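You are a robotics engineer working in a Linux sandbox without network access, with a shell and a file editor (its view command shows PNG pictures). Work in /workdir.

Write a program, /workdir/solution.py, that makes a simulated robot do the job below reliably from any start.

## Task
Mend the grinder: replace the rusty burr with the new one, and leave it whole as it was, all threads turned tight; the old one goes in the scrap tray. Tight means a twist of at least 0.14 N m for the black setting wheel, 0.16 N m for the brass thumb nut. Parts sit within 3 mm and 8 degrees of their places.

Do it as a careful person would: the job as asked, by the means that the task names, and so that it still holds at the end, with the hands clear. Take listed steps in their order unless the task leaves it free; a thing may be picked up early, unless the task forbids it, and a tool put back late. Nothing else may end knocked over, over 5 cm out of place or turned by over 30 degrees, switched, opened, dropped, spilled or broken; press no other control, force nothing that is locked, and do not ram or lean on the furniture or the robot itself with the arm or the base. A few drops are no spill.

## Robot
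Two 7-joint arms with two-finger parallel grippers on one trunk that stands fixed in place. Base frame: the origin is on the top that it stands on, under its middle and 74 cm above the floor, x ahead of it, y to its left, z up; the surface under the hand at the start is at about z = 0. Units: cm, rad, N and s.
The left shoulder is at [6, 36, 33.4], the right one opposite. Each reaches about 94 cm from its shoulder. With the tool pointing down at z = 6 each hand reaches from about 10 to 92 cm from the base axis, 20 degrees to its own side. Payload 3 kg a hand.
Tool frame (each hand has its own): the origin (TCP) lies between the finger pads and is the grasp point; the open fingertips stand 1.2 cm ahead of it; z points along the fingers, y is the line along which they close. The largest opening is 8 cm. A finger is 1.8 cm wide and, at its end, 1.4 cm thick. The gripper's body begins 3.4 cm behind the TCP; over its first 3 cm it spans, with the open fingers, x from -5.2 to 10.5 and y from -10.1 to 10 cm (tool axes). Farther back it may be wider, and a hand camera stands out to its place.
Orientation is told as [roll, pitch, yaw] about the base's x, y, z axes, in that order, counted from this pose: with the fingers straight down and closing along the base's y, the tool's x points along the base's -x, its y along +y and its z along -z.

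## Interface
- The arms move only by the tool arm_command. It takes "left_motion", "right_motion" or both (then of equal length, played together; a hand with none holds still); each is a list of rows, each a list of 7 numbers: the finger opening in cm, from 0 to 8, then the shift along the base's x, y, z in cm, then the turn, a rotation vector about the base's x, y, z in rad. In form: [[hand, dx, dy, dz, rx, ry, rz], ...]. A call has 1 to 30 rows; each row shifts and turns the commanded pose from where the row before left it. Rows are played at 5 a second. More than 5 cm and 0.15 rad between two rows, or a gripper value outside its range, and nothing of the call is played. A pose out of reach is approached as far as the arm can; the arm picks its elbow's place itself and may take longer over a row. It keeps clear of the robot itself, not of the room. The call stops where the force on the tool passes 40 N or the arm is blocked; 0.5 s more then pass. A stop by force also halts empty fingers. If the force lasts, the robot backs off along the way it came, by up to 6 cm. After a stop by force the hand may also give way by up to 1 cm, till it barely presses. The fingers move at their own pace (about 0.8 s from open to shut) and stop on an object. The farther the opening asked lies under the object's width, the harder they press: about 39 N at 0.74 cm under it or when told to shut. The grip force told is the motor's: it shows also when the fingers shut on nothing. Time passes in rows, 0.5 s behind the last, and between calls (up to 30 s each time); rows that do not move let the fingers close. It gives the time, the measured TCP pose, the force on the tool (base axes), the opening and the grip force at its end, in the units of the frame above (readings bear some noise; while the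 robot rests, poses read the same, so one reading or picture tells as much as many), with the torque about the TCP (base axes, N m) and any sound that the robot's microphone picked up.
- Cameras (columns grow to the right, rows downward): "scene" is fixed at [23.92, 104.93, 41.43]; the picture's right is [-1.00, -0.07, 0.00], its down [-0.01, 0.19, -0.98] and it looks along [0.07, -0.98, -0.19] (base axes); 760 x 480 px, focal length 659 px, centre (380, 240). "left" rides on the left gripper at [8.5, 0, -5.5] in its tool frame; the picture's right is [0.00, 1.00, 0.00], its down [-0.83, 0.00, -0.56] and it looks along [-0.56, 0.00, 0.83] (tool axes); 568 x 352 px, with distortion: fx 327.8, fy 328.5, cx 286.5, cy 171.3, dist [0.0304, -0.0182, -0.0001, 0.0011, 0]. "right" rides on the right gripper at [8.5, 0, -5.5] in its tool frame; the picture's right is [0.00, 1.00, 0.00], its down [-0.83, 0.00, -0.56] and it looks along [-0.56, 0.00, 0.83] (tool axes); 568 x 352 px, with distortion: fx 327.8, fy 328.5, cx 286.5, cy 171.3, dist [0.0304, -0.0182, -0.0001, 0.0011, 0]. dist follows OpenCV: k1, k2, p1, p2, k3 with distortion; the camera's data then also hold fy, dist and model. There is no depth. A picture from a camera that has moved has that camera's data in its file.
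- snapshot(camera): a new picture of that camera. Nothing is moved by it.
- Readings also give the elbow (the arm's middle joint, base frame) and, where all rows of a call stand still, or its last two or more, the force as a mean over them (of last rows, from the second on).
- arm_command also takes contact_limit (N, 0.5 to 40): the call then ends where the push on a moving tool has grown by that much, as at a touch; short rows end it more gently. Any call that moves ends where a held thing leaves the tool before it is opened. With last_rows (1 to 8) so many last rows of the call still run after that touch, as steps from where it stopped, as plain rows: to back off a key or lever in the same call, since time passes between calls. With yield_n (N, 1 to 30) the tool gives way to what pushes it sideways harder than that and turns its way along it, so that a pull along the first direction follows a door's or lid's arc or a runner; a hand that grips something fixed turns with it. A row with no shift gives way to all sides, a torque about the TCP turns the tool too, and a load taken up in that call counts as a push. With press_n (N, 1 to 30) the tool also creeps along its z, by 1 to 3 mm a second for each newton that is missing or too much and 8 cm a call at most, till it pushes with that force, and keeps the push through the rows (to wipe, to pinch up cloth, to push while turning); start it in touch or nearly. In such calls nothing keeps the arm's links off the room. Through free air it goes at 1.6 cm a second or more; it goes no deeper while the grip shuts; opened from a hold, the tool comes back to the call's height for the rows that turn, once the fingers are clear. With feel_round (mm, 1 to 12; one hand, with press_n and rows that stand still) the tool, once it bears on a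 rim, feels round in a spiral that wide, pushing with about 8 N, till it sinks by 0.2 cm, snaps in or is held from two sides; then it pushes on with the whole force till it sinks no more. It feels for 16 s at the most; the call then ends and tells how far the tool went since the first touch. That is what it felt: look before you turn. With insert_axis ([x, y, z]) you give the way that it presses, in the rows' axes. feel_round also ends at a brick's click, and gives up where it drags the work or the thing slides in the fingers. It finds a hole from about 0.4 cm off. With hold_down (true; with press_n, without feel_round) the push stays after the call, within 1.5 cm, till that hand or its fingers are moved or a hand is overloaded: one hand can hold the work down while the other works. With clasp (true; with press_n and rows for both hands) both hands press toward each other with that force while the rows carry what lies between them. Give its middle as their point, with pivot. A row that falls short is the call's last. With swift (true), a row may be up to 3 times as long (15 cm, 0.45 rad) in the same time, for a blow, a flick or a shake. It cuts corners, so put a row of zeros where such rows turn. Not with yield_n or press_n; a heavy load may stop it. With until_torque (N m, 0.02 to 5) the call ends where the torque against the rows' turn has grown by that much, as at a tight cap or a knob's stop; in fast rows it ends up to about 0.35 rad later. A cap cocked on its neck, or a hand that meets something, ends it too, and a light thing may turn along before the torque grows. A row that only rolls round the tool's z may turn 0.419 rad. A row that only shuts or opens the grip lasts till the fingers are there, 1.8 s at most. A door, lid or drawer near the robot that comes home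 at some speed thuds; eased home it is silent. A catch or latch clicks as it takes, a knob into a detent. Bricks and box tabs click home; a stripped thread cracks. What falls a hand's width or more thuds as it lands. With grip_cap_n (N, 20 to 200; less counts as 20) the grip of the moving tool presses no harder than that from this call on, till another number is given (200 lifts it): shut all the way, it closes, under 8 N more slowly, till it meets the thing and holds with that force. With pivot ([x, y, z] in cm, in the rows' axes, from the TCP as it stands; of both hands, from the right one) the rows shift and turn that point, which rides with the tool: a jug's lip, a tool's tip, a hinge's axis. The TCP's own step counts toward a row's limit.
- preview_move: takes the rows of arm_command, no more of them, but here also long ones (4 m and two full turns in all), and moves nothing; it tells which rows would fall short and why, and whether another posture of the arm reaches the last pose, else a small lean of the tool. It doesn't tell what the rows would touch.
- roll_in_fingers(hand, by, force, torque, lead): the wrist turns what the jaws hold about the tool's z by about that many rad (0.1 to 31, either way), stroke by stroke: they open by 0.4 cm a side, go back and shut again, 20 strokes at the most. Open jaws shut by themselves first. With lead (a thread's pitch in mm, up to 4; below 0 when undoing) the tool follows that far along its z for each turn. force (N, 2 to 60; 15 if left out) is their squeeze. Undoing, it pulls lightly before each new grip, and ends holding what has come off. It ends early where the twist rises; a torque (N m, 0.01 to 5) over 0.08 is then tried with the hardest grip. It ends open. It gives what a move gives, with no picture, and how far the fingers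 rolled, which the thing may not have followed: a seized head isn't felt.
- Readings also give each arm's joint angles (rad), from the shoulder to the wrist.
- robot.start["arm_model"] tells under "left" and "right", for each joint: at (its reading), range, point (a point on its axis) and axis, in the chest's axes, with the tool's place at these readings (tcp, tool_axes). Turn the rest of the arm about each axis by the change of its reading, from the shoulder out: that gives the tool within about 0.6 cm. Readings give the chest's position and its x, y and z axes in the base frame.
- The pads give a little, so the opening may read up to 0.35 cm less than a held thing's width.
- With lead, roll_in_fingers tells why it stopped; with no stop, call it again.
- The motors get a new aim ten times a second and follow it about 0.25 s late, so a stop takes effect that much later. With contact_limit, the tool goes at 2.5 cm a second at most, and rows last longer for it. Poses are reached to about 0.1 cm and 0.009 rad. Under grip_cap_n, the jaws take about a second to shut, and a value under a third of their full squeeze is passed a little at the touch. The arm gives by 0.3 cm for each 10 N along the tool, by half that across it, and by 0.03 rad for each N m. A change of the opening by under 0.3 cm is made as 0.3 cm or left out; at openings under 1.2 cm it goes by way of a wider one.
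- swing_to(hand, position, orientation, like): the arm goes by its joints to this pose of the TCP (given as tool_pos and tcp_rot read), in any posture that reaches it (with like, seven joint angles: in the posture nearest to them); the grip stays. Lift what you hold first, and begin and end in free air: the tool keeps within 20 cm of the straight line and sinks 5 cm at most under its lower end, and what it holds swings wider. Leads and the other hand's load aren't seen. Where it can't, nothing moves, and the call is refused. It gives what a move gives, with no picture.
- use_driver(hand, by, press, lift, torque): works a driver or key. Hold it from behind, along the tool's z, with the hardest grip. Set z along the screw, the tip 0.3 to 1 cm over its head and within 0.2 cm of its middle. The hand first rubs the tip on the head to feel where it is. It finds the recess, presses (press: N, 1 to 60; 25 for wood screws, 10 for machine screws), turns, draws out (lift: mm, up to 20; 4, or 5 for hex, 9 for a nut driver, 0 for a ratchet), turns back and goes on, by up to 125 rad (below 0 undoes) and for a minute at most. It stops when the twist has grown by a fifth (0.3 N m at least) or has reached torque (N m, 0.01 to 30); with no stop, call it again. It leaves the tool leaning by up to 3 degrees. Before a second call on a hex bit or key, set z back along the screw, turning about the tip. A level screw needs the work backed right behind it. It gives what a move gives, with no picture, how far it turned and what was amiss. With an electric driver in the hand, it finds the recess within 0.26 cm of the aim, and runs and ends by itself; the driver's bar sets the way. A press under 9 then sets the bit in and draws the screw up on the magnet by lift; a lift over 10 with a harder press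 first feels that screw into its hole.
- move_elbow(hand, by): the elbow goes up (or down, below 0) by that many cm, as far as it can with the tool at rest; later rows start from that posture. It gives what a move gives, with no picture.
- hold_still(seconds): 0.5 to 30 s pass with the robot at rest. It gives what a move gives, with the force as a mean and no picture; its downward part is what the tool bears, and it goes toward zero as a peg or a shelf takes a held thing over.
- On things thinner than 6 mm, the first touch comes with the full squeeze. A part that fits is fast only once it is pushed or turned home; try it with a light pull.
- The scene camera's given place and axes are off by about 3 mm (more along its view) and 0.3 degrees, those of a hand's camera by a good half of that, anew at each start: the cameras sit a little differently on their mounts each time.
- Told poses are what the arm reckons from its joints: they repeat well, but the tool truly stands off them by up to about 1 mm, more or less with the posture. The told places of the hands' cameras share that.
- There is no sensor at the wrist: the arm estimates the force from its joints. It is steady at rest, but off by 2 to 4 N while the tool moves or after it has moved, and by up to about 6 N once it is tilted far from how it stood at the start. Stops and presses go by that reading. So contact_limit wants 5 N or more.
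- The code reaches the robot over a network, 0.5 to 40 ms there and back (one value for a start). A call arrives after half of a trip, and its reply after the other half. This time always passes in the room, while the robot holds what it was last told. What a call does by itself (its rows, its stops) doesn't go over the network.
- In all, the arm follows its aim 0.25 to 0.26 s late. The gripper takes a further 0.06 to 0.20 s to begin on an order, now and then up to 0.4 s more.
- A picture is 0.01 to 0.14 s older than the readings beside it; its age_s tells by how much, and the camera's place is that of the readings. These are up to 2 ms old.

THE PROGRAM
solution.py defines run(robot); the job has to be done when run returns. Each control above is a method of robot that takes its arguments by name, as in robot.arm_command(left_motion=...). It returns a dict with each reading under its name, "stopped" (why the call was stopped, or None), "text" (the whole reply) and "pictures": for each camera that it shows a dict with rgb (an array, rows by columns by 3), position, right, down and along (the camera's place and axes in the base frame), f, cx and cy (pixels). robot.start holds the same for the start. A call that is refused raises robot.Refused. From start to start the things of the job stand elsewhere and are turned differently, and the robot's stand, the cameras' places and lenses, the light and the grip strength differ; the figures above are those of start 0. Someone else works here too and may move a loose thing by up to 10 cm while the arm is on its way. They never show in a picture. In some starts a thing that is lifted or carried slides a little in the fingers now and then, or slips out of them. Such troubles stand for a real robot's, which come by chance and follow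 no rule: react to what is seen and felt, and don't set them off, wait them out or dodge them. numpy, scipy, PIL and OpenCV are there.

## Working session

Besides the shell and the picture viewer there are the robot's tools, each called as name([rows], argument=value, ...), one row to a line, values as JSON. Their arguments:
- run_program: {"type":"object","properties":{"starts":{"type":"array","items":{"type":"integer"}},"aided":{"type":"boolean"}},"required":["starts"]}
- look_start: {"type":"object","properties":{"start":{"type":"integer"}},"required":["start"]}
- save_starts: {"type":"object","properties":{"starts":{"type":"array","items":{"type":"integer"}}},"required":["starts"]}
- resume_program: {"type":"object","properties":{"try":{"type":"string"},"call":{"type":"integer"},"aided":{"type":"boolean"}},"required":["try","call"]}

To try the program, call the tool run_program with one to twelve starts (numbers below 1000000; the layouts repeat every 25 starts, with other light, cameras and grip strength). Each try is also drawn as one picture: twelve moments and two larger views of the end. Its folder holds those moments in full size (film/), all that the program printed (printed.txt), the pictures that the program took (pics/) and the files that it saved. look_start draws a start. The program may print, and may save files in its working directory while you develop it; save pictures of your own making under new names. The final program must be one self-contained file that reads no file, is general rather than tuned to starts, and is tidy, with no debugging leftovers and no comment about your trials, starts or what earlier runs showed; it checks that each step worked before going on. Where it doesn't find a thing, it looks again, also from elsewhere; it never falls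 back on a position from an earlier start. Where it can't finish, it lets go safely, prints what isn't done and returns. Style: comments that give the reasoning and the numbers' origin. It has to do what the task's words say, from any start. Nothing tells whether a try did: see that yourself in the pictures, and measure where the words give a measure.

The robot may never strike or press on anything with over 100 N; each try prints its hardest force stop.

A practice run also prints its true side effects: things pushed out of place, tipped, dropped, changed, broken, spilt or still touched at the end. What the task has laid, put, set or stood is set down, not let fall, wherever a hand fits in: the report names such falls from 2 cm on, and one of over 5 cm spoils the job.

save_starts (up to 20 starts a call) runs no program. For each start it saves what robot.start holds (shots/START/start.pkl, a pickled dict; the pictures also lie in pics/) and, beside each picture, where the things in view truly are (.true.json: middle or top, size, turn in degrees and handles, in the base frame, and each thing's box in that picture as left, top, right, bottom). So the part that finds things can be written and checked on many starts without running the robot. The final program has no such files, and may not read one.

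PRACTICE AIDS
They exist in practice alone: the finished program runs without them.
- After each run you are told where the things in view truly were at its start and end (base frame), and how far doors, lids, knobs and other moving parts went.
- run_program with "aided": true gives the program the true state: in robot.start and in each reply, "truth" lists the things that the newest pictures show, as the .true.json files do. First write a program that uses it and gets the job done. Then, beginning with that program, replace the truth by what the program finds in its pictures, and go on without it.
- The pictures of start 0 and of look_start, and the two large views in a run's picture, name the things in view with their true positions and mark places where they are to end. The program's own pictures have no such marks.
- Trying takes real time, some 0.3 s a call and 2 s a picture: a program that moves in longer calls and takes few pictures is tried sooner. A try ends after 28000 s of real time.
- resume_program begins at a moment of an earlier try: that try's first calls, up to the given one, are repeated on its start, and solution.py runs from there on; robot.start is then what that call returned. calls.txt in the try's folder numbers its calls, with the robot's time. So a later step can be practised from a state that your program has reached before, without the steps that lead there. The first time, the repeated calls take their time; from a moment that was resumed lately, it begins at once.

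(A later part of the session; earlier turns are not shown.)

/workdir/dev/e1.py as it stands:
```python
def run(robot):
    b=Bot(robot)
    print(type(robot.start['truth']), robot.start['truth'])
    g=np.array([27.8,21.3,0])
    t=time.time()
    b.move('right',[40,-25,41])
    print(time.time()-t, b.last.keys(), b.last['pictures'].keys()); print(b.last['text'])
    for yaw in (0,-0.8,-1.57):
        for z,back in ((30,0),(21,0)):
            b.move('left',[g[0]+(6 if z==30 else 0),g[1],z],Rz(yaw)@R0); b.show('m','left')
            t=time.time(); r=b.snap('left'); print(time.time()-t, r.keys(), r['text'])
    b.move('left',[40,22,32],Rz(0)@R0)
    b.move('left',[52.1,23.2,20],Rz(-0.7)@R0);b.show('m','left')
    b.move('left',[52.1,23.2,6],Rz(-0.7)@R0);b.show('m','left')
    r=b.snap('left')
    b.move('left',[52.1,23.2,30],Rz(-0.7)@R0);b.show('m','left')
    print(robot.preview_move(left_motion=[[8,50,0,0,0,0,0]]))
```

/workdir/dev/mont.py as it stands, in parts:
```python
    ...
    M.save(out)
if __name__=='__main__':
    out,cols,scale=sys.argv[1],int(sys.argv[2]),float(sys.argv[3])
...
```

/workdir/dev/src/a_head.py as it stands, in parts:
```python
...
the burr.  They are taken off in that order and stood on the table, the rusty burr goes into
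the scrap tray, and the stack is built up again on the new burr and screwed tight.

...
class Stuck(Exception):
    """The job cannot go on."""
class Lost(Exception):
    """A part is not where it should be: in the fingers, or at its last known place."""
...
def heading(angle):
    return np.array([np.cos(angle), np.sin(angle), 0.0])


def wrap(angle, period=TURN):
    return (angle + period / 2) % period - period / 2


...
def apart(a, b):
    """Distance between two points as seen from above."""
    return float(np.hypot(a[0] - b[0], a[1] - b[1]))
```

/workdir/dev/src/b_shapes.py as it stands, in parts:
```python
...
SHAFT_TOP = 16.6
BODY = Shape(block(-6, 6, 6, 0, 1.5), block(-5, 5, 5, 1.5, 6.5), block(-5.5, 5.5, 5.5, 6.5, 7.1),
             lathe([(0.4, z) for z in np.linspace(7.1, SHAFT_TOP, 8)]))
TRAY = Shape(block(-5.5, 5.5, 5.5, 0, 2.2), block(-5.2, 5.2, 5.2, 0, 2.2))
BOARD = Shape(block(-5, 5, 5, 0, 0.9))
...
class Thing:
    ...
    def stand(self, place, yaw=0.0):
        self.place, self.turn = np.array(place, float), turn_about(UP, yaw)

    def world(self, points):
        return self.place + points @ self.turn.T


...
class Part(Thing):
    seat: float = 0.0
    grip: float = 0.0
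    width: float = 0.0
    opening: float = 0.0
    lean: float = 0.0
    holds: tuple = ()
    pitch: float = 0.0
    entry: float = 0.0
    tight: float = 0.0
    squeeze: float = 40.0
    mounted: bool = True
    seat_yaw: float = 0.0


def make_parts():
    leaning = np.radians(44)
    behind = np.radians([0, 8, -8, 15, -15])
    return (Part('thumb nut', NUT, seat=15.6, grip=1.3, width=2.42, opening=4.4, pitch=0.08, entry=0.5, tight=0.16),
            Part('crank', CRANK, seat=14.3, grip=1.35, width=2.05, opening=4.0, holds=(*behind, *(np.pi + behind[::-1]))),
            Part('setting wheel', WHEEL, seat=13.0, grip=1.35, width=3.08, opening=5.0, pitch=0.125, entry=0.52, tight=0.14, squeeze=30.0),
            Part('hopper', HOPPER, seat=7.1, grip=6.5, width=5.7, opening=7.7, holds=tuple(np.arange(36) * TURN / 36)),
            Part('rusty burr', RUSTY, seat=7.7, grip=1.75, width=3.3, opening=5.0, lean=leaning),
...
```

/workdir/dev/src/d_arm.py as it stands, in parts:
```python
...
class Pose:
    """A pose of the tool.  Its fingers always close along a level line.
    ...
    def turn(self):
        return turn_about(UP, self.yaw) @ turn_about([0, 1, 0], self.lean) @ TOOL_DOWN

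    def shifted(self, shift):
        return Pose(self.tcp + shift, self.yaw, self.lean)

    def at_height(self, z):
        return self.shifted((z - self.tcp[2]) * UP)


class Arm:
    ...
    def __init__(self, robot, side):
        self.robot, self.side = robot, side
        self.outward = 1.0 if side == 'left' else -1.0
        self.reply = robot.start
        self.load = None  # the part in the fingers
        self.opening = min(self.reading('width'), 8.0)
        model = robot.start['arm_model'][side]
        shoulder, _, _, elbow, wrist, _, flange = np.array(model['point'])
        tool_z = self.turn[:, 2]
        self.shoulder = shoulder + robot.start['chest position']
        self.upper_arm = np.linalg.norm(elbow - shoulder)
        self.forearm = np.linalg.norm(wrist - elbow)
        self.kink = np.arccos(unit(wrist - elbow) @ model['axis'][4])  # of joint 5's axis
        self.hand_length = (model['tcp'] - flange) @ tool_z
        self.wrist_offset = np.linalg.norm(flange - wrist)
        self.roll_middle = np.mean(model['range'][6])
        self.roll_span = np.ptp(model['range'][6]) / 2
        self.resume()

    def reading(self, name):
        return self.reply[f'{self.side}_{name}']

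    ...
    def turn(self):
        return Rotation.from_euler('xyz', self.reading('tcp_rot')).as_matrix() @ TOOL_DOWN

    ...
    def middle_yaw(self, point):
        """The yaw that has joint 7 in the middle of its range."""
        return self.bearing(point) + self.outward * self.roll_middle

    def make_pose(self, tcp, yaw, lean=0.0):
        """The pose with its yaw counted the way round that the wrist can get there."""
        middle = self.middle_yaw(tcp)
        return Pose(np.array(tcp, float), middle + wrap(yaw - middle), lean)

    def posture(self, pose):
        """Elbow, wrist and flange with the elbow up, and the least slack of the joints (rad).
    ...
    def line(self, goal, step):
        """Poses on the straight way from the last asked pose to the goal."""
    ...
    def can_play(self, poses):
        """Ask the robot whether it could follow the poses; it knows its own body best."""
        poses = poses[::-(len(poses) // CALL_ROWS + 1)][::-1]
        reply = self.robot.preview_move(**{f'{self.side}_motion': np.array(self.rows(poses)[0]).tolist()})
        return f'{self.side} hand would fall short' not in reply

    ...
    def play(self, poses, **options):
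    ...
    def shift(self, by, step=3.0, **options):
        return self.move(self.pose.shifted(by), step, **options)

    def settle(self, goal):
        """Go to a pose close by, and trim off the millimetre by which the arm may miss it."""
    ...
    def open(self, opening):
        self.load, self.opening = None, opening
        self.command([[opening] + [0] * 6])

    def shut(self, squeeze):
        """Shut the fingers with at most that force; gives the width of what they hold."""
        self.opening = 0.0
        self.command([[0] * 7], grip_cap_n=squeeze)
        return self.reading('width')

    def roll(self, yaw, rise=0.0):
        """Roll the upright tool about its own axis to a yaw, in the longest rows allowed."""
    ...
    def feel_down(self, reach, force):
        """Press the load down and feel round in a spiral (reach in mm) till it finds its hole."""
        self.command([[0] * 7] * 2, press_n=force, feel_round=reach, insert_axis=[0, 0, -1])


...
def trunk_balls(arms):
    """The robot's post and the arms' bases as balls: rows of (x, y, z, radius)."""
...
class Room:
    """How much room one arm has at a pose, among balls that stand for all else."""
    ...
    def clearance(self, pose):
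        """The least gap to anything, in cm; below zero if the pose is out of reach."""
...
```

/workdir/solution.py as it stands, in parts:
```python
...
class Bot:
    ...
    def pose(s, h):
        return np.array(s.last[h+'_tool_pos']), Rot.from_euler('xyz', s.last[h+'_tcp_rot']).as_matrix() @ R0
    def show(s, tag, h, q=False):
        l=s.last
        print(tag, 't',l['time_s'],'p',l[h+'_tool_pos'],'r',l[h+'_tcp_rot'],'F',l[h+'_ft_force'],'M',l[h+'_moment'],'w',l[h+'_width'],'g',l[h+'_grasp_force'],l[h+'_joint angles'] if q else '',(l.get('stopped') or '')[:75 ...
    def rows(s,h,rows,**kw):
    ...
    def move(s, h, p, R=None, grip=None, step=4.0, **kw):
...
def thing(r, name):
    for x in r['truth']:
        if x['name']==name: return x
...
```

```bash
cd /workdir/dev/src && cat > e_job.py <<'E'
# ------------------------------------------------------------------------------------------------
# The job
# ------------------------------------------------------------------------------------------------

HIGH = 46.0  # the hands start at up to this height, so the room is free there
YAWS = np.arange(24) * TURN / 24
STRAIGHT_DOWN = np.radians(34)  # the lean at which a hand's camera looks straight down
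TRIES = 8  # for bringing one part to one place


class Job:
    def __init__(self, robot):
        self.robot = robot
        self.arms = [Arm(robot, 'left'), Arm(robot, 'right')]
        self.grinder, self.tray, self.board = Thing('grinder', BODY), Thing('scrap tray', TRAY), Thing('board', BOARD)
        self.parts = make_parts()
        self.nut, self.crank, self.wheel, self.hopper, self.rusty, self.new = self.parts
        self.table = Table()
        self.working = None  # the arm that is out over the table
        self.mechanic = None  # the arm that works on the stack from above

    def steps(self):
        stack = [self.nut, self.crank, self.wheel, self.hopper]
        yield 'find the things', self.survey
        for part in stack:
            yield f'take off the {part.name}', lambda part=part: self.bring(part, self.table_poses)
        yield 'put the rusty burr in the tray', lambda: self.bring(self.rusty, self.tray_poses)
        for part in [self.new] + stack[::-1]:
            yield f'put on the {part.name}', lambda part=part: self.bring(part, self.shaft_poses)
            if part.pitch:
                yield f'tighten the {part.name}', lambda part=part: self.screw_down(part)
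        yield 'check the work', self.check

    # -- where things are

    def stack(self):
        return [self.grinder] + [part for part in self.parts if part.mounted]

    def restack(self):
        for part in self.stack()[1:]:
            part.stand(self.grinder.place + part.seat * UP, self.grinder.yaw + part.seat_yaw)

    def room(self, arm, opening, skip=()):
        things = [self.grinder, self.tray, self.board, *self.parts]
        clouds = [t.world(t.shape.cloud) for t in things if t.place is not None and t not in (*skip, arm.load)]
        points = np.vstack(clouds + [self.table.walls])
        balls = np.vstack([np.pad(points, ((0, 0), (0, 1))), trunk_balls(self.arms)])
        load = arm.load and arm.load.in_hand[0] + arm.load.shape.cloud @ arm.load.in_hand[1].T
        return Room(arm, balls, opening, load)

    # -- moving about

    def travel(self, arm, goal):
        """Go up, across and down to the goal, as low as there is room; False if there is no way."""
        room = self.room(arm, arm.load.width if arm.load else arm.opening)
        start = arm.pose
        low = max(start.tcp[2], goal.tcp[2])
        sweep = arm.bearing(goal.tcp) - arm.bearing(start.tcp)
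        clear_of_post = arm.shoulder + 42 * heading(arm.bearing((start.tcp + goal.tcp) / 2) / 2)
        detours = [[], [Pose(goal.tcp, start.yaw + sweep, start.lean)], [Pose(start.tcp, goal.yaw - sweep, goal.lean)],
                   [Pose(clear_of_post, (start.yaw + goal.yaw) / 2)]]
        refusals = 0
        for z in np.arange(low, max(low, HIGH) + 0.1, 3.0):
            for detour in detours:
                corners = [pose.at_height(z) for pose in (start, *detour, goal)]
                hops = list(zip(corners, corners[1:]))
                if any(room.clearance(pose) < 0.9 for a, b in hops for pose in arm.arc(a, b, 2.0)):
                    continue
                legs = [arm.arc(start, corners[0])] + [arm.arc(a, b) for a, b in hops] + [arm.arc(corners[-1], goal)]
                if z > low and any(room.clearance(pose) < 0.2 for pose in legs[-1]):
                    return False
                if not arm.can_play(sum(legs, [])):
                    refusals += 1
                    if refusals == 6:
                        return False
                    continue
                for leg in legs:
                    if np.linalg.norm(leg[-1].tcp - arm.pose.tcp) + abs(leg[-1].yaw - arm.pose.yaw) + abs(leg[-1].lean - arm.pose.lean) < 0.01:
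                        continue
                    if not arm.play(leg):
                        raise Lost(f'the {arm.side} arm met something on its way')
                return True
        return False

    def travel_to_best(self, arm, poses, rise):
        """Go to above the first of the poses that can be reached, and give that pose."""
        for pose in poses[:8]:
            above = pose.at_height(rise(pose.tcp[2]))
            if self.travel(arm, above) and arm.can_play(arm.line(pose, 3.0)):
                return pose
        raise Stuck(f'the {arm.side} arm finds no way there')

    def rest(self, arm):
        """Put an arm out of the way: high up and pointing outward, which also turns its shoulder away."""
        bearing = arm.outward * np.radians(75)
        tcp = arm.shoulder * [1, 1, 0] + 33 * heading(bearing) + (HIGH + 2) * UP
        if not self.travel(arm, Pose(tcp, bearing)):
            raise Stuck(f'the {arm.side} arm cannot get out of the way')

    def use(self, arm):
        if self.working not in (None, arm):
            self.rest(self.working)
        self.working = arm

    # -- choosing how to hold and where to put

    @staticmethod
    def ranked(arm, rated):
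        """The usable ones of (merit, pose) pairs, best first; less turning of the wrist breaks ties."""
        rated = [(merit - 0.15 * abs(pose.yaw - arm.pose.yaw), pose) for merit, pose in rated if merit > -np.inf]
        return [pose for _, pose in sorted(rated, key=lambda pair: -pair[0])]

    def stroke(self, arm, part):
        """The longest range of yaws through which the hand can turn a threaded part."""
        room = self.room(arm, part.opening, self.stack())
        tcp = self.grinder.place + (part.seat + part.grip) * UP
        yaws = arm.middle_yaw(tcp) + np.linspace(-2.5, 2.5, 51)
        runs, count = ndimage.label([room.clearance(Pose(tcp, yaw)) > 1.0 for yaw in yaws])
        if not count:
            raise Stuck(f'there is no room to turn the {part.name}')
        return yaws[runs == np.argmax(np.bincount(runs)[1:]) + 1][[0, -1]]

    def grasps(self, arm, part, lean, goal):
        """Poses at which to grip a part so that it can go on to the goal, best first."""
        tcp = part.place + part.grip * UP
        if part.mounted and part.pitch:
            return [Pose(tcp, yaw) for yaw in np.linspace(*self.stroke(arm, part), 5)]
        room = self.room(arm, part.opening, self.stack() if part.mounted else [part])
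        shaft_room = self.room(arm, part.opening, self.stack() + [part])
        rated = []
        for hold in part.holds or YAWS:
            pose = arm.make_pose(tcp, part.yaw - hold, lean)
            merit = room.merit(pose)
            if part.holds and goal == self.shaft_poses and merit > -np.inf:
                merit = min(merit, shaft_room.merit(self.seated(arm, part, lean, hold)))
            if part is self.crank:  # best squarely across the bar, with the knob away from the camera
                merit -= 4 * abs(wrap(hold, np.pi)) + 3 * (np.cos(hold) < 0)
            rated.append((merit, pose))
        return self.ranked(arm, rated)

    def seated(self, arm, part, lean, hold):
        """The pose in which the hand holds a part on the shaft, turned by hold against its yaw."""
        tcp = self.grinder.place + (part.seat + part.entry + part.grip) * UP
        return arm.make_pose(tcp, self.grinder.yaw + part.seat_yaw - hold, lean)

    def shaft_poses(self, arm, part, lean):
        room = self.room(arm, part.opening, self.stack() + [part])
        holds = [part.yaw - arm.pose.yaw] if part.holds and arm.load else part.holds or YAWS
        poses = [self.seated(arm, part, lean, hold) for hold in holds]
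        return self.ranked(arm, [(room.merit(pose), pose) for pose in poses])

    def tray_poses(self, arm, part, lean):
        room = self.room(arm, part.width + 1, [part])
        rated = []
        for yaw in self.tray.yaw + YAWS:
            # A leaning hand is low at its back, which has to stay outside the tray's rim.
            tcp = self.tray.place + 2.0 * np.sin(lean) / np.sin(part.lean) * heading(yaw) + (0.4 + part.grip) * UP
            pose = arm.make_pose(tcp, yaw, lean)
            rated.append((room.merit(pose), pose))
        return self.ranked(arm, rated)

    def table_poses(self, arm, part, lean, heir=None):
        """Poses that stand a part on free table near the grinder, in easy reach of the heir too."""
        spots = self.table.spots()
        away = lambda point: np.hypot(*(spots - point[:2]).T)
        score = 0.5 * np.minimum(self.table.gap(spots), 14) - 0.3 * away(self.grinder.place)
        usable = (away(self.grinder.place) > 16.5) & (self.table.gap(spots) > 6)
        for user in {arm, heir or arm}:
            usable &= (away(user.shoulder) > 30) & (away(user.shoulder) < 70)
            score -= 0.3 * np.maximum(np.abs(away(user.shoulder) - 50) - 12, 0)
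        others = [(other.world(other.shape.cloud.mean(0)), np.ptp(other.shape.cloud[:, 0]) / 2)
                  for other in (self.tray, self.board, *self.parts)
                  if other is not part and other not in self.stack() and other.place is not None]
        for middle, radius in others + [((0, 0), 7)] + [(user.shoulder, 9) for user in self.arms]:
            usable &= away(middle) > radius + 6
            score += 0.4 * np.minimum(away(middle) - radius, 11)
        room = self.room(arm, part.opening, [part])
        rated = []
        for index in np.argsort(-np.where(usable, score, -np.inf))[:min(usable.sum(), 40):2]:
            for yaw in YAWS[::2]:
                pose = arm.make_pose([*spots[index], part.grip], yaw, lean)
                knob = pose.tcp + 7 * heading(yaw + part.yaw - arm.pose.yaw)
                if part is not self.crank or self.table.gap(knob[None, :2])[0] > 4:
                    rated.append((room.merit(pose) + score[index], pose))
        return self.ranked(arm, rated)

    def choose(self, part, goal):
        """The arm that takes a part on, its lean, and where it can put it.

        If no arm reaches both the part and the goal, one stands it down for the other.
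        """
        burr = part.lean > 0
        # The palm would meet the shaft's top, so a burr goes on and off it in a leaning hand.
        lean = part.lean if part.mounted or goal == self.shaft_poses else 0.0
        first = self.working if burr else self.mechanic
        arms = sorted(self.arms, key=lambda arm: arm is not first)
        able = arms if burr or not (part.mounted or goal == self.shaft_poses) else arms[:1]
        for arm in able:
            if self.grasps(arm, part, lean, goal) and goal(arm, part, lean):
                return arm, lean, goal
        lean = part.lean if part.mounted else 0.0
        for arm, heir in (arms, arms[::-1]):
            if self.grasps(arm, part, lean, None):
                return arm, lean, lambda *how: self.table_poses(*how, heir if burr else self.mechanic)
        raise Stuck(f'no hand can get at the {part.name}')

    # -- taking and putting

    def bring(self, part, goal):
        """Take a part from wherever it is to the goal, starting afresh when something is amiss."""
        for _ in range(TRIES):
            try:
                arm, lean, target = self.choose(part, goal)
                self.use(arm)
                self.take(arm, part, lean, target)
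                if target == self.shaft_poses:
                    self.put_on_shaft(arm, part)
                else:
                    self.set_down(arm, part, target)
                if target == goal:
                    return
            except Lost as trouble:
                print(f'{trouble}; looking again')
                self.recover(part)
        raise Stuck(f'the {part.name} did not get there in {TRIES} tries')

    def recover(self, part):
        arm = self.working
        if arm.load:
            self.draw_off(arm)
            self.set_down(arm, part, self.table_poses)
        else:
            arm.open(max(arm.opening, part.opening))
            arm.shift(max(6.0, SHAFT_TOP + 4 - arm.tcp[2]) * UP)
        self.search(part)

    def reach_for(self, arm, part, grasps):
        """Bring the open fingers round a part.  It may be moved at any time, so look till the last."""
        arm.open(part.opening)
        watched = self.grinder if part.mounted else part
        grasp = self.travel_to_best(arm, grasps, lambda z: max(z + 4, SHAFT_TOP + 4.2) if part.mounted else z + 6)
        place, yaw = part.place, part.yaw
        for rise in (arm.pose.tcp[2] - grasp.tcp[2], 0.0):
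            if not rise and not arm.move(pose, 0.5, contact_limit=8):
                raise Lost(f'the fingers met something on their way to the {part.name}')
            self.see(arm, watched)
            swing = wrap(part.yaw - yaw) if part.holds else 0.0
            if apart(place, part.place) > 1.0 or abs(swing) > 0.2:
                raise Lost(f'the {part.name} has moved')
            pose = Pose(np.append(part.place[:2], grasp.tcp[2]), grasp.yaw + swing, grasp.lean)
            if rise:
                arm.move(pose.shifted(rise * UP))
        arm.settle(pose)

    def take(self, arm, part, lean, goal):
        self.reach_for(arm, part, self.grasps(arm, part, lean, goal))
        if part.mounted and part.pitch:
            self.unscrew(arm, part)
        elif abs(arm.shut(40) - part.width) > 0.35:  # the pads give by that much at most
            raise Lost(f'the fingers did not shut on the {part.name}')
        arm.load = part
        part.hold(arm)
        if part.mounted:
            part.mounted = False
            self.draw_off(arm)
        else:
            arm.shift(3 * UP)
        part.follow(arm)

    def draw_off(self, arm):
        """Lift the load till it is clear of the shaft, gently, for the grinder stands loose."""
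        arm.load.follow(arm)
        rise = SHAFT_TOP + 1.3 - arm.load.place[2]
        if rise <= 0 or apart(arm.load.place, self.grinder.place) > 2:
            return
        top = arm.pose.shifted(rise * UP)
        for _ in range(4):
            if arm.move(top, 0.5, contact_limit=10):
                return
            arm.shift(-0.2 * UP)
        raise Stuck(f'the {arm.load.name} sticks on the shaft')

    def set_down(self, arm, part, goal):
        lean = arm.pose.lean
        pose = self.travel_to_best(arm, goal(arm, part, lean), lambda z: z + 5)
        if goal == self.tray_poses:
            place = self.tray.place
            self.see(arm, self.tray)
            if apart(place, self.tray.place) > 1.0:
                pose = self.travel_to_best(arm, goal(arm, part, lean), lambda z: z + 5)
        arm.move(pose.shifted(1.2 * UP))
        # Go down by feel, as the part may have slid; a stop well above the floor is tried again.
        for _ in range(2):
            arm.move(pose.shifted(-0.5 * UP), 0.2, contact_limit=6)
            if arm.tcp[2] < pose.tcp[2] + 0.4:
                break
        part.follow(arm)
        part.stand(np.append(part.place[:2], pose.tcp[2] - part.grip), part.yaw)
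        arm.open(part.width + 1.0)
        arm.shift(6 * UP)
        self.see(arm, part)

    def put_on_shaft(self, arm, part):
        lean = arm.pose.lean
        above = lambda z: SHAFT_TOP + 1.3 + part.grip
        self.travel_to_best(arm, self.shaft_poses(arm, part, lean), above)
        for _ in range(3):
            self.line_up(arm, part)
            if self.push_home(arm, part):
                break
            self.draw_off(arm)
        else:
            raise Lost(f'the {part.name} does not go on the shaft')
        arm.open(part.width + 1.0)
        part.mounted = True
        self.restack()
        if not part.pitch:
            arm.move(arm.pose.at_height(SHAFT_TOP + 4.2), 1.0)

    def line_up(self, arm, part):
        """Hold the load's hole 0.5 cm over the shaft, judging both in the same picture."""
        for gap in (0.9, 0.5):
            self.see_load(arm, part)
            miss = self.grinder.place + (SHAFT_TOP + gap) * UP - part.place
            swing = wrap(self.grinder.yaw + part.seat_yaw - part.yaw) if part.holds else 0.0
            if np.linalg.norm(miss) > 2.0:
                raise Lost('the grinder has moved')
            arm.settle(Pose(arm.tcp + miss, arm.pose.yaw + swing, arm.pose.lean))

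    def push_home(self, arm, part):
        """Lower the load along the shaft by feel; True once it is at its height."""
        part.follow(arm)
        home = arm.tcp[2] - (part.place[2] - self.grinder.place[2] - part.seat - part.entry)
        tip = home + SHAFT_TOP - part.seat - part.entry
        for _ in range(4):
            # Short rows where it may touch, at the tip and at its seat: a stop comes 0.25 s late.
            heights = [arm.pose.tcp[2]]
            while heights[-1] > home - 0.35:
                heights.append(heights[-1] - (0.4 if home + 0.9 < heights[-1] < tip - 0.5 else 0.15))
            arm.play([arm.pose.at_height(z) for z in heights], contact_limit=6)
            if arm.tcp[2] < home + 0.3:
                return True
            arm.feel_down(3 if part.lean else 2, 6)
            if arm.tcp[2] < home + 0.15:
                return True
        return False

    # -- threads

    def turning_range(self, arm, part):
        """The yaws between which the open hand, now round the part, can really roll."""
        ends = []
        for end in self.stroke(arm, part):
            while abs(end - arm.pose.yaw) > 0.2 and not arm.can_play(arm.line(Pose(arm.pose.tcp, end), 3.0)):
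                end -= 0.2 * np.sign(end - arm.pose.yaw)
            ends.append(end)
        if ends[1] - ends[0] < 0.8:
            raise Stuck(f'there is no room to turn the {part.name}')
        return ends

    def unscrew(self, arm, part):
        """Turn a part off its thread, stroke by stroke, and end holding it."""
        first, last = self.turning_range(arm, part)
        thread = part.entry / part.pitch * TURN
        base, turned = arm.pose.tcp[2], 0.0
        height = lambda angle: base + part.entry * min(angle / thread, 1.0)
        while turned < 2 * thread:
            arm.open(part.width + 1.0)
            arm.roll(first)
            if abs(arm.shut(40) - part.width) > 0.35:
                raise Lost(f'the fingers did not shut on the {part.name}')
            turned += last - first
            arm.roll(last, height(turned) - arm.pose.tcp[2])
            if turned > thread:
                # A 0.3 cm pull meets 7 N or more while the thread holds (the arm's give), else none.
                pull, z = arm.reading('ft_force')[2], arm.tcp[2]
                arm.shift(0.3 * UP)
                if pull - arm.reading('ft_force')[2] < 4.5 and arm.tcp[2] > z + 0.15:
                    part.place = np.append(part.place[:2], arm.tcp[2] - part.grip)
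                    return
                arm.shift(-0.3 * UP)
        raise Stuck(f'the {part.name} does not come off its thread')

    def twist(self, arm, part, angle, squeeze, drop=0.0):
        """Turn a part on by an angle and give the twist at the end.

        The arm's estimate of the twist is off by up to 0.2 N m, but by the same amount as long as
        it rests; so the reading after the fingers have let go is taken from the one before.
        """
        if abs(arm.shut(squeeze) - part.width) > 0.35:
            raise Lost(f'the fingers did not shut on the {part.name}')
        arm.roll(arm.pose.yaw - angle, -drop)
        loaded = arm.reading('moment')[2]
        arm.open(part.width + 1.0)
        return loaded - arm.reading('moment')[2]

    def screw_down(self, part):
        arm = self.mechanic
        self.see(arm, self.grinder)
        top = self.grinder.place + (part.seat + part.entry + part.grip) * UP
        arm.settle(Pose(top, arm.pose.yaw))
        last, first = self.turning_range(arm, part)
        thread = part.entry / part.pitch * TURN
        turned, squeeze, twists = 0.0, part.squeeze, []
        while True:
            # Long strokes till a turn and a half before the seat, then short ones to feel it.
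            seated = len(twists) > 0
            angle = 0.25 if seated else max(min(thread - 1.5 * TURN - turned, first - last), min(1.2, first - last))
            if arm.pose.yaw - angle < last - 0.01:
                arm.roll(first)
            turned += angle
            drop = arm.pose.tcp[2] - (top[2] - part.entry * min(turned / thread + 0.1, 1.0))
            twist = self.twist(arm, part, angle, squeeze, drop)
            if seated or twist > 0.11:
                twists.append(twist)
            if len(twists) == 4 and max(twists[1:]) < 0.1:
                twists = []  # a false alarm: it runs freely again
            if sum(value > 1.5 * part.tight for value in twists) >= 2 or len(twists) > 14:
                break
            if len(twists) > 6:
                squeeze = 60.0
            if turned > 2 * thread and not twists:
                raise Stuck(f'the {part.name} does not take its thread')
        arm.move(arm.pose.at_height(SHAFT_TOP + 4.2), 1.0)
        print(f'{part.name}: {turned / TURN:.1f} turns, twists', np.round(twists, 2))
        if max(twists) < 1.2 * part.tight:
            raise Stuck(f'the fingers slip on the {part.name} before it is tight')

    # -- looking

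    def spread_out(self):
        """Raise both hands and bring each to its own side, the one with the freer way first."""
        for arm in self.arms:
            arm.opening = 8.0
            arm.move(arm.pose.at_height(HIGH))
        for arm in sorted(self.arms, key=lambda arm: -arm.outward * arm.tcp[1]):
            arm.play(arm.arc(arm.pose, Pose(np.array([30, arm.outward * 24, HIGH]), arm.outward * 0.15, 0.17)))

    def survey(self):
        self.spread_out()
        views = []
        for arm in self.arms:
            views.append(self.look(arm))
            arm.move(Pose(np.array([26, arm.outward * 15, 40.0]), 0.0, STRAIGHT_DOWN), 4.0)
            views.append(self.look(arm))
        self.read_survey(views)
        # Turning the hand needs the arm half stretched, so the one farther from the grinder works on it.
        self.mechanic = min(self.arms, key=lambda arm: abs(apart(arm.shoulder, self.grinder.place) - 56))
        for arm in self.arms:
            if arm is not self.mechanic:
                self.rest(arm)
        self.use(self.mechanic)
        self.calibrate(self.mechanic)

    def calibrate(self, arm):
        first, last = self.stroke(arm, self.nut)
        views = []
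        for z, share in ((27, 0.75), (27, 0.25), (21, 1.0), (21, 0.5), (21, 0.0)):
            if self.travel(arm, Pose(self.grinder.place + z * UP, first + share * (last - first))):
                views.append(self.look(arm))
        self.read_calibration(arm, views)

    def check(self):
        arm = self.mechanic
        self.use(arm)
        arm.open(8.0)
        arm.shift(5 * UP)
        self.see(arm, self.grinder)

    def let_go(self):
        """Leave things safe: stand down whatever is held, and lift the hands clear."""
        for arm in self.arms:
            try:
                if arm.load:
                    self.draw_off(arm)
                    self.set_down(arm, arm.load, self.table_poses)
            except (Lost, Stuck):
                pass
            arm.open(max(arm.opening, arm.reading('width') + 1.0) if arm.reading('width') < 7 else 8.0)
            if arm.tcp[2] < 25:
                arm.move(arm.pose.at_height(25.0))


def run(robot):
    job = Job(robot)
    steps = list(job.steps())
    for done, (_, step) in enumerate(steps):
        try:
            step()
        except (Lost, Stuck, robot.Refused) as trouble:
            job.let_go()
            print(f'Stopped: {trouble}.  Not done: ' + '; '.join(name for name, _ in steps[done:]) + '.')
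            return
    print('The grinder is mended.')
E
python3 - <<'E'
import re
s=open('b_shapes.py').read()
s=s.replace("""    seat_yaw: float = 0.0

""","""    seat_yaw: float = 0.0
    in_hand: tuple = None

    def hold(self, arm):
        self.in_hand = (self.place - arm.tcp) @ arm.turn, arm.turn.T @ self.turn

    def follow(self, arm):
        self.place, self.turn = arm.tcp + arm.turn @ self.in_hand[0], arm.turn @ self.in_hand[1]

""",1)
open('b_shapes.py','w').write(s)
E
cat > c_vision.py <<'E'
class Table:
    """Which cells of the table top are free, on a grid of 1 cm."""

    CORNER = np.array([-12.0, -66.0])
    SIZE = (92, 133)

    def __init__(self):
        self.cells = self.CORNER + np.stack(np.indices(self.SIZE), axis=-1)
        self.set_free(np.ones(self.SIZE, bool))

    def set_free(self, free):
        self.gaps = ndimage.distance_transform_edt(free)
        heights = np.minimum(2.5 * (ndimage.distance_transform_edt(~free) - 0.5), 28)
        keep = ~free & ((heights < 28) | (self.cells % 3 == 0).all(-1))
        self.walls = np.column_stack([self.cells[keep], heights[keep]])

    def spots(self):
        return self.cells[::2, ::2].reshape(-1, 2)

    def gap(self, points):
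        return ndimage.map_coordinates(self.gaps, (points - self.CORNER).T, order=1)


E
cd .. && cat > aid.py <<'E'


# ======================= practice only: truth in place of vision =======================
import pickle, time
NAMES = {'grinder': 'grinder body', 'scrap tray': 'scrap tray', 'board': 'spares board', 'thumb nut': 'brass thumb nut', 'crank': 'crank',
         'setting wheel': 'black setting wheel', 'hopper': 'brass hopper', 'rusty burr': 'rusty burr', 'new burr': 'new burr'}
TRUTH = {}
LOG = []
class Spy:
    def __init__(s, robot):
        s.r = robot; s.start = robot.start; s.Refused = robot.Refused; s.n = 0; s.job = None; s.tag = ''; s.t = 0
        s.note(robot.start)
    def note(s, r):
        for t in r.get('truth', []):
            TRUTH[t['name']] = dict(t, n=s.n)
    def __getattr__(s, name):
        f = getattr(s.r, name)
        def call(**kw):
            r = f(**kw); s.n += 1; s.note(r); s.t = r.get('time_s', s.t)
            e = dict(n=s.n, call=name, tag=s.tag, kw=kw, reply={k: v for k, v in r.items() if k not in ('pictures', 'text')})
            if 'pictures' in r:
                e['cam'] = {c: {k: v for k, v in p.items() if k != 'rgb'} for c, p in r['pictures'].items()}
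            j = s.job
            if j:
                e['arms'] = {a.side: dict(aim=a.aim, tcp=a.tcp, turn=a.turn, width=a.reading('width'), load=a.load and a.load.name, yaw=a.pose.yaw, lean=a.pose.lean) for a in j.arms}
                e['belief'] = {t.name: (t.place, t.turn, getattr(t, 'mounted', None)) for t in (j.grinder, j.tray, j.board, *j.parts)}
            LOG.append(e)
            if name == 'preview_move':
                for k in r:
                    if 'fall short' in k: print('   preview', s.n, s.tag, r[k][:150])
            if name == 'arm_command':
                for k in r:
                    if 'out of reach' in k or 'sound' in k or 'heard' in k: print('   call', s.n, s.tag, k, str(r[k])[:120])
                if r['stopped'] and 'as much as was asked' not in r['stopped']: print('   stop', s.n, s.tag, r['stopped'][:70])
            return r
        return call

def true_pose(thing):
    t = TRUTH.get(NAMES[thing.name])
    if t is None: return None
    c = np.array(t['centre'], float); yaw = np.radians(t['yaw'])
    if thing.name == 'crank': c = c - 3.585 * heading(yaw)
    c[2] = t['foot_top_z'][0]
    if thing.name == 'crank' and t['tilt'] < 6: c[2] = t['centre'][2] - 2.0 + 3.585 * np.sin(np.radians(t['tilt'])) * (c[2] > 5)
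    return c, yaw, t['tilt']

class Aided(Job):
    def look(self, arm):
        return self.robot.snapshot(camera=arm.side)
    def place_true(self, thing):
        c, yaw, tilt = true_pose(thing)
        thing.stand(c, yaw)
        if thing is self.grinder: self.restack()
        return tilt
    def read_survey(self, views):
        for t in (self.grinder, self.tray, self.board, self.new): self.place_true(t)
        free = np.ones(Table.SIZE, bool); c = self.table.cells
        lf = TRUTH['spice grinder leaflet']; a = np.radians(lf['yaw'])
        d = c - lf['centre'][:2]
        u, v = d @ [np.cos(a), np.sin(a)], d @ [-np.sin(a), np.cos(a)]
        free &= ~((np.abs(u) < 21) & (v > -9.65))
        b = np.radians(np.round((lf['yaw'] + 90) / 45) * 45 if lf['yaw'] > -120 else -45)
        s = c @ [np.cos(b), np.sin(b)]
        free &= (s < (45 if b else 68)) & (s > (-8 if b else -9)) if b >= 0 else (s < 50)
        free[[0, -1]] = False; free[:, [0, -1]] = False
        self.table.set_free(free)
    def read_calibration(self, arm, views):
        self.place_true(self.grinder)
    def see(self, arm, thing):
        self.look(arm)
        c, yaw, tilt = true_pose(thing)
        if apart(c, thing.place) > 1.5 or tilt > 10: raise Lost(f'the {thing.name} is not where it was')
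        self.place_true(thing)
    def see_load(self, arm, part):
        self.look(arm)
        part.follow(arm)
        c, yaw, tilt = true_pose(part)
        self.place_true(self.grinder)
        if np.linalg.norm(c - part.place) > 0.27 or tilt > 4:
            print('   slid', np.round(c - part.place, 2), tilt)
            raise Lost(f'the {part.name} has slid')
        part.stand(c, yaw); part.hold(arm)
    def search(self, part):
        arm = self.working
        for k, d in enumerate(([0, 0], [8, 0], [-8, 8], [-8, -8], [20, 0], [0, 20], [0, -20])):
            self.travel(arm, arm.make_pose([part.place[0] + d[0], part.place[1] + d[1], 26], arm.middle_yaw(part.place) + 0.7 * (-1) ** k, STRAIGHT_DOWN))
            self.look(arm)
            if k and TRUTH[NAMES[part.name]]['n'] == self.robot.n: break
        self.place_true(self.grinder)
        if part.mounted: return
        old = part.place
        tilt = self.place_true(part)
        print('   found', part.name, 'was', np.round(old, 1), TRUTH[NAMES[part.name]])
        if apart(part.place, self.grinder.place) < 0.5 and tilt < 10 and abs(part.place[2] - part.seat) < 1: part.mounted = True; self.restack()
        elif tilt > 10 or part.place[2] > 1 or part.place[2] < -1:
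            for k in range(3):
                if self.travel(arm, arm.make_pose([*part.place[:2], part.place[2] + 14], arm.middle_yaw(part.place) + 1.3 * (k - 1), 0.3)): self.look(arm)
            raise Stuck('fallen')

def run(robot):
    spy = Spy(robot); job = Aided(spy); spy.job = job
    t0 = time.process_time()
    try:
        for name, step in job.steps():
            spy.tag = name
            step()
            print(name, 'ok t=%.0f call %d' % (spy.t, spy.n), job.working.side[0])
        print('DONE cpu %.0f' % (time.process_time() - t0))
    except (Lost, Stuck, robot.Refused) as trouble:
        print('STOPPED', spy.tag, trouble)
        job.let_go()
    finally:
        pickle.dump(LOG, open('log.pkl', 'wb'))
        print('\n' * 0 + ' ' * 1500)
E
cat > build.sh <<'E'
#!/bin/bash
# usage: build.sh [extra files]  -> /workdir/solution.py
cd /workdir/dev
cat src/[a-z]_*.py "$@" > ../solution.py && python3 -m py_compile ../solution.py && wc -l ../solution.py
E
chmod +x build.sh && ./build.sh aid.py
```

```text
1039 ../solution.py
```

```bash
cd /workdir/dev && cat > mock.py <<'E'
"""Kinematic stand-in for the robot, to exercise the planner: python3 mock.py start..."""
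import sys, pickle, json, glob, importlib.util, numpy as np, time, os
from scipy.spatial.transform import Rotation as Rot
spec = importlib.util.spec_from_file_location('sol', '/workdir/solution.py'); S = importlib.util.module_from_spec(spec); sys.modules['sol']=S; spec.loader.exec_module(S)
os.chdir('/tmp')
EXTRA = {5: {'new burr': [28, 31, 1.9]}, 12: {'lf': [55, 5, -90]}, 17: {'lf': [57, 3, -90]}}
class Mock:
    class Refused(Exception): pass
    def __init__(s, n):
        s.start = pickle.load(open(f'/workdir/shots/{n}/start.pkl', 'rb')); s.T = {}
        for f in glob.glob(f'/workdir/shots/{n}/pics/*.true.json'):
            for t in json.load(open(f))['things']: s.T[t['name']] = t
        x = EXTRA.get(n, {})
        if 'new burr' in x: s.T['new burr'] = dict(name='new burr', centre=x['new burr'], yaw=0, tilt=0, foot_top_z=[0.6, 3.2])
        if 'lf' in x: s.T['spice grinder leaflet'] = dict(name='spice grinder leaflet', centre=x['lf'][:2] + [13], yaw=x['lf'][2])
        s.T.setdefault('spares board', dict(name='spares board', centre=s.T['new burr']['centre'], yaw=0, tilt=0, foot_top_z=[0, .9]))
        if 'scrap tray' not in s.T: s.T['scrap tray'] = dict(name='scrap tray', centre=s.T['scrap']['top'], yaw=s.T['scrap']['yaw'], tilt=0, foot_top_z=[0, 2.2])
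        g = s.T['grinder body']; s.g = np.array(g['centre'][:2]); s.P = {}
        for p in S.make_parts():
            if p.mounted: p.stand([*s.g, p.seat], np.radians(g['yaw']))
            else: p.stand([*s.T['new burr']['centre'][:2], 0.6], 0)
            p.ang = 0.0; s.P[p.name] = p
        s.A = {h: dict(p=np.array(s.start[h + '_tool_pos']), R=Rot.from_euler('xyz', s.start[h + '_tcp_rot']).as_matrix() @ S.TOOL_DOWN, w=8.0, held=None, M=0, F=0) for h in ('left', 'right')}
        s.t = 0
    def reply(s, stopped=None):
        r = dict(stopped=stopped, time_s=s.t)
        for h, a in s.A.items():
            r.update({h + '_tool_pos': list(a['p']), h + '_tcp_rot': list(Rot.from_matrix(a['R'] @ S.TOOL_DOWN).as_euler('xyz')), h + '_width': a['w'], h + '_moment': [0, 0, a['M']], h + '_ft_force': [0, 0, a['F']]})
        for p in s.P.values():
            c = p.place + (3.585 * S.heading(p.yaw) + [0, 0, 2] if p.name == 'crank' else 0)
            s.T[S.NAMES[p.name]] = dict(name=S.NAMES[p.name], centre=list(c), yaw=np.degrees(p.yaw), tilt=0, foot_top_z=[p.place[2], 0])
        r['truth'] = list(s.T.values()); return r
    def snapshot(s, camera): return dict(truth=s.reply()['truth'])
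    def preview_move(s, **kw): return {}
    def arm_command(s, **kw):
        h = 'left' if 'left_motion' in kw else 'right'; a = s.A[h]; rows = np.array(kw[h + '_motion']); assert len(rows) <= 30
        s.t += 0.5
        for r in rows:
            s.t += 0.2
            assert np.linalg.norm(r[1:4]) <= 5 and (np.linalg.norm(r[4:]) <= 0.15 or (abs(r[6]) <= .419 and not r[4:6].any())), r
            if r[0] > 0: s.t += 0.6 * (a['w'] != r[0]); a.update(w=r[0], held=None, M=0)
            elif not a['held']:
                s.t += 0.8; p = min(s.P.values(), key=lambda p: np.linalg.norm(p.place + p.grip * S.UP - a['p']))
                if np.linalg.norm(p.place + p.grip * S.UP - a['p']) < 1: a.update(w=p.width, held=p)
                else: a['w'] = 0
            dR = Rot.from_rotvec(r[4:]).as_matrix(); p = a['held']; old = a['p']
            a['p'] = a['p'] + r[1:4]; a['R'] = dR @ a['R']
            if p:
                p.place = a['p'] + dR @ (p.place - old); p.turn = dR @ p.turn
                on = S.apart(p.place, s.g) < 0.3
                if on and p.pitch and p.place[2] < p.seat + p.entry + 0.25:
                    full = p.entry / p.pitch * S.TURN
                    p.ang = np.clip(p.ang + r[6], -1, full); a['M'] = 0.3 * max(0, -p.ang)
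                    if p.ang < full: p.place[2] = p.seat + p.entry * p.ang / full
                floor = (p.seat + p.entry * (p.ang > 1) if on else 0.4 if S.apart(p.place, s.T['scrap tray']['centre']) < 5 else 0)
                if 'contact_limit' in kw and r[3] < 0 and p.place[2] < floor:
                    a['p'][2] += floor - p.place[2]; p.place[2] = floor
                    return s.reply('as much as was asked')
        return s.reply()
if __name__ == '__main__':
    import io, contextlib
    for n in map(int, sys.argv[1:]):
        S.TRUTH.clear(); S.LOG.clear(); m = Mock(n); buf = io.StringIO()
        with contextlib.redirect_stdout(buf): S.run(m)
        out = buf.getvalue().strip().split('\n')
        arms = ''.join(l.split()[-1] for l in out if ' ok t=' in l)
        parks = {}
        for e in S.LOG:
            for k, v in e.get('belief', {}).items():
                if v[0] is not None and abs(v[0][2]) < 0.01 and k not in ('grinder', 'scrap tray', 'board'): parks[k[:7]] = np.round(v[0][:2]).astype(int).tolist()
        zmax = {}
        for e in S.LOG:
            for a in e.get('arms', {}).values():
                if a['load']: zmax[a['load'][:7]] = max(zmax.get(a['load'][:7], 0), int(a['tcp'][2]))
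        print(n, 'g', m.g, arms, out[-1], 't', int(m.t), 'calls', len(S.LOG), parks, list(zmax.values()))
        for l in out[:-1]:
            if ' ok t=' not in l and 'twists' not in l: print('     ', l)
E
time python3 mock.py 0 1 5
```

```text
0 g [27.8 21.3] r STOPPED take off the thumb nut the right arm finds no way there t 117 calls 77 {} [19]
1 g [27.5 -7.2] l STOPPED take off the thumb nut the left arm finds no way there t 17 calls 16 {} []
5 g [11.9 15.6] r STOPPED take off the thumb nut the right arm finds no way there t 119 calls 79 {} [19]
real	0m12.158s
user	0m11.956s
sys	0m0.104s
```

```bash
cd /workdir/dev && cat > /tmp/dbg.py <<'E'
import sys; sys.path.insert(0,'/workdir/dev')
from mock import *
m=Mock(int(sys.argv[1])); spy=S.Spy(m); job=S.Aided(spy); spy.job=job
orig=S.Job.travel
def tr(self,arm,goal):
    ok=orig(self,arm,goal)
    if not ok:
        room=self.room(arm, arm.load.width if arm.load else arm.opening)
        print('FAIL',arm.side,arm.pose,goal,room.clearance(arm.pose),room.clearance(goal),arm.posture(arm.pose)[1],arm.posture(goal)[1], arm.load and arm.load.in_hand)
    return ok
S.Job.travel=tr
try:
    for name,step in job.steps(): step()
except S.Stuck as e: print(name,e)
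E
python3 /tmp/dbg.py 0 | head -8; python3 /tmp/dbg.py 1 | head -8
```

```text
take off the thumb nut the right arm finds no way there
FAIL left Pose(tcp=array([26., 15., 40.]), yaw=np.float64(0.0), lean=np.float64(0.5934119456780721)) Pose(tcp=array([27.5, -7.2, 27. ]), yaw=np.float64(-2.819309932139176), lean=0.0) 4.0 4.0 1.1581980265042557 0.6457473464102068 None
FAIL left Pose(tcp=array([26., 15., 40.]), yaw=np.float64(0.0), lean=np.float64(0.5934119456780721)) Pose(tcp=array([27.5, -7.2, 27. ]), yaw=np.float64(-3.869309932139176), lean=0.0) 4.0 4.0 1.1581980265042557 1.1236104455915155 None
FAIL left Pose(tcp=array([26., 15., 40.]), yaw=np.float64(0.0), lean=np.float64(0.5934119456780721)) Pose(tcp=array([27.5, -7.2, 21. ]), yaw=np.float64(-2.294309932139176), lean=0.0) 4.0 1.8275968799174536 1.1581980265042557 0.12074734641020646 None
FAIL left Pose(tcp=array([26., 15., 40.]), yaw=np.float64(0.0), lean=np.float64(0.5934119456780721)) Pose(tcp=array([27.5, -7.2, 21. ]), yaw=np.float64(-3.344309932139176), lean=0.0) 4.0 4.0 1.1581980265042557 1.0257090368944493 None
FAIL left Pose(tcp=array([26., 15., 40.]), yaw=np.float64(0.0), lean=np.float64(0.5934119456780721)) Pose(tcp=array([27.5, -7.2, 21. ]), yaw=np.float64(-4.394309932139176), lean=0.0) 4.0 4.0 1.1581980265042557 1.0257090368944493 None
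FAIL left Pose(tcp=array([26., 15., 40.]), yaw=np.float64(0.0), lean=np.float64(0.5934119456780721)) Pose(tcp=array([27.5, -7.2, 20.9]), yaw=np.float64(-4.394309932139176), lean=0.0) 4.0 2.909521705830746 1.1581980265042557 1.0241980348344915 None
FAIL left Pose(tcp=array([26., 15., 40.]), yaw=np.float64(0.0), lean=np.float64(0.5934119456780721)) Pose(tcp=array([27.5, -7.2, 20.9]), yaw=np.float64(-3.869309932139176), lean=0.0) 4.0 2.909494100413515 1.1581980265042557 1.0241980348344915 None
FAIL left Pose(tcp=array([26., 15., 40.]), yaw=np.float64(0.0), lean=np.float64(0.5934119456780721)) Pose(tcp=array([27.5, -7.2, 20.9]), yaw=np.float64(-3.344309932139176), lean=0.0) 4.0 2.9094673058866682 1.1581980265042557 1.0241980348344915 None
```

```bash
cd /workdir && python3 -c "
import pickle, numpy as np
for n in (0,1,5,7):
  s=pickle.load(open(f'shots/{n}/start.pkl','rb'))
  for h in ('left','right'):
    m=s['arm_model'][h]; p=s[h+'_tool_pos']; print(n,h,m['range'][6],m['at'][6],m['axis'][6],m['axis'][0],'az %.2f'%np.arctan2(p[1]-m['point'][0][1],p[0]-6), s[h+'_tcp_rot'], m['range'][5])
"
```

```text
0 left [-3.64774, 2.07694] -0.40177 [0.0005, -0.0001, 1.0] [0.0, 0.0, -1.0] az 0.40 [0.0, 0.0, 0.0] [-0.57596, 3.12414]
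0 right [-3.64774, 2.07694] 0.81105 [0.0002, 0.0, -1.0] [0.0, 0.0, 1.0] az 0.80 [0.0, 0.0, 0.002] [-0.57596, 3.12414]
1 left [-3.64774, 2.07694] 0.56776 [0.0, 0.0007, 1.0] [0.0, 0.0, -1.0] az -0.57 [0.0, 0.0, 0.0] [-0.57596, 3.12414]
1 right [-3.64774, 2.07694] -0.2248 [-0.0017, -0.0005, -1.0] [0.0, 0.0, 1.0] az -0.23 [0.0, 0.002, 0.0] [-0.57596, 3.12414]
5 left [-3.64774, 2.07694] -0.16895 [0.0008, -0.0004, 1.0] [0.0, 0.0, -1.0] az 0.19 [0.0, 0.0, 0.0] [-0.57596, 3.12414]
5 right [-3.64774, 2.07694] 0.5976 [0.0003, 0.0, -1.0] [0.0, 0.0, 1.0] az 0.58 [0.0, 0.0, 0.0] [-0.57596, 3.12414]
7 left [-3.64774, 2.07694] -0.03578 [0.003, -0.0049, 1.0] [0.0, 0.0, -1.0] az 0.07 [0.005, 0.004, -0.002] [-0.57596, 3.12414]
7 right [-3.64774, 2.07694] 0.63809 [0.0003, -0.001, -1.0] [0.0, 0.0, 1.0] az 0.62 [-0.002, 0.0, -0.002] [-0.57596, 3.12414]
```

```bash
cd /workdir/dev && sed -i "s/np.arccos(unit(wrist - elbow) @ model\['axis'\]\[4\])/np.arccos(abs(unit(wrist - elbow) @ model['axis'][4]))/" src/d_arm.py && ./build.sh aid.py && cat >> /tmp/dbg.py <<'E'
if len(sys.argv)>2:
    arm=job.working; print(arm.pose, arm.load and arm.load.in_hand); print(job.table_poses(arm,arm.load,0)[:2])
E
python3 /tmp/dbg.py 0 x| head -18; python3 mock.py 1
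```

```text
1039 ../solution.py
take off the thumb nut the right arm finds no way there
Pose(tcp=array([27.8, 21.3, 19.2]), yaw=np.float64(4.492747350415826), lean=np.float64(0.0)) (array([-1.60182435e-04, -1.34386809e-05,  1.29999999e+00]), array([[-6.76897003e-01, -7.36077735e-01,  1.23217257e-04],
       [-7.36077740e-01,  6.76897009e-01,  1.03374468e-05],
       [-9.10145574e-05, -8.37000935e-05, -9.99999992e-01]]))
[]
1 g [27.5 -7.2]  STOPPED find the things there is no room to turn the thumb nut t 15 calls 15 {} []
```

```bash
cd /workdir/dev && cat > /tmp/dbg2.py <<'E'
import sys; sys.path.insert(0,'/workdir/dev')
from mock import *
m=Mock(0)
for h in ('left','right'):
    a=S.Arm(m,h); print(a.shoulder,a.upper_arm,a.forearm,a.kink,a.hand_length,a.wrist_offset,a.pose); print(a.posture(a.pose), m.start[h+'_elbow'])
E
python3 /tmp/dbg2.py
```

```text
[ 6.01 36.01 33.4 ] 32.65914879478643 39.27587809330302 0.2119614294699341 10.0 13.855894052712726 Pose(tcp=array([42.92, 51.67, 37.66]), yaw=np.float64(1.1102230246251565e-16), lean=np.float64(0.0))
(array([[-2.38473936, 32.44831974, 64.76021022],
       [30.16466697, 46.25822771, 47.66      ],
       [42.92      , 51.67      , 47.66      ]]), np.float64(0.7083666830192874)) [-0.8, 33.09, 65.21]
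[  6.01 -35.99  33.4 ] 32.66198707978435 39.27473233517958 0.21191566185396724 10.000000000000002 13.853447224427569 Pose(tcp=array([47.89,  7.51, 41.16]), yaw=np.float64(0.0020000000000000018), lean=np.float64(0.0))
(array([[ 12.68923898, -29.05239504,  64.60997924],
       [ 38.28172968,  -2.46993694,  51.16      ],
       [ 47.89      ,   7.51      ,  51.16      ]]), np.float64(0.8093479246470514)) [14.81, -27.29, 63.59]
```

```bash
cd /workdir/dev && python3 - <<'E'
s=open('src/d_arm.py').read()
s=s.replace("shoulder, _, _, elbow, wrist, _, flange = np.array(model['point'])","shoulder, elbow, wrist = np.array(model['point'])[[0, 3, 4]]")
s=s.replace("(model['tcp'] - flange) @ tool_z","(model['tcp'] - wrist) @ tool_z")
s=s.replace("np.linalg.norm(flange - wrist)\n","np.linalg.norm(np.cross(model['tcp'] - wrist, tool_z))\n")
open('src/d_arm.py','w').write(s)
E
./build.sh aid.py; python3 /tmp/dbg2.py; time python3 mock.py 0 1 5
```

```text
1039 ../solution.py
[ 6.01 36.01 33.4 ] 32.65914879478643 39.27587809330302 0.2119614294699341 20.71 8.781799360040058 Pose(tcp=array([42.92, 51.67, 37.66]), yaw=np.float64(1.1102230246251565e-16), lean=np.float64(0.0))
(array([[-0.76656135, 33.13487264, 65.2187344 ],
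       [34.83573095, 48.24004461, 58.37      ],
       [42.92      , 51.67      , 58.37      ]]), np.float64(0.9835638075696154)) [-0.8, 33.09, 65.21]
[  6.01 -35.99  33.4 ] 32.66198707978435 39.27473233517958 0.21191566185396724 20.700000000000003 8.799318155402721 Pose(tcp=array([47.89,  7.51, 41.16]), yaw=np.float64(0.0020000000000000018), lean=np.float64(0.0))
(array([[ 14.57540834, -27.09326498,  63.63718383],
       [ 41.78709824,   1.1710261 ,  61.86      ],
       [ 47.89      ,   7.51      ,  61.86      ]]), np.float64(1.1136151527798899)) [14.81, -27.29, 63.59]
0 g [27.8 21.3] rrr STOPPED take off the setting wheel the right arm finds no way there t 216 calls 146 {'thumb n': [10, 16], 'crank': [38, 8]} [34, 19, 19]
1 g [27.5 -7.2] lllllr STOPPED put on the new burr the right arm finds no way there t 317 calls 225 {'thumb n': [30, -24], 'crank': [40, -18], 'setting': [38, -26], 'hopper': [12, -14], 'new bur': [18, 20]} [19, 19, 19, 24, 22, 6]
5 g [11.9 15.6] rr STOPPED take off the crank the right arm finds no way there t 141 calls 101 {'thumb n': [30, 12]} [19, 19]
real	0m15.251s
user	0m15.388s
sys	0m0.048s
```

```bash
cd /workdir/dev && cat > survey_only.py <<'E'

_steps = Job.steps
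def _short(self):
    yield next(_steps(self))
    def more():
        arm = self.mechanic
        self.reach_for(arm, self.nut, self.grasps(arm, self.nut, 0.0, None))
        print('range', np.round(self.turning_range(arm, self.nut), 2), np.round(self.stroke(arm, self.nut), 2))
        arm.shift(6 * UP)
    yield 'reach', more
Job.steps = _short
E
sed -i "s/        print('\\\\n' \* 0 + ' ' \* 1500)/        pass/" aid.py; tail -4 aid.py; ./build.sh aid.py survey_only.py; python3 mock.py 0 24
```

```text
        job.let_go()
    finally:
        pickle.dump(LOG, open('log.pkl', 'wb'))
        pass
1050 ../solution.py
0 g [27.8 21.3] rr DONE cpu 1 t 47 calls 41 {} []
      range [-0.51  4.49] [-0.51  4.49]
24 g [ 18.9 -23.8]  STOPPED find the things there is no room to turn the thumb nut t 15 calls 15 {} []
```

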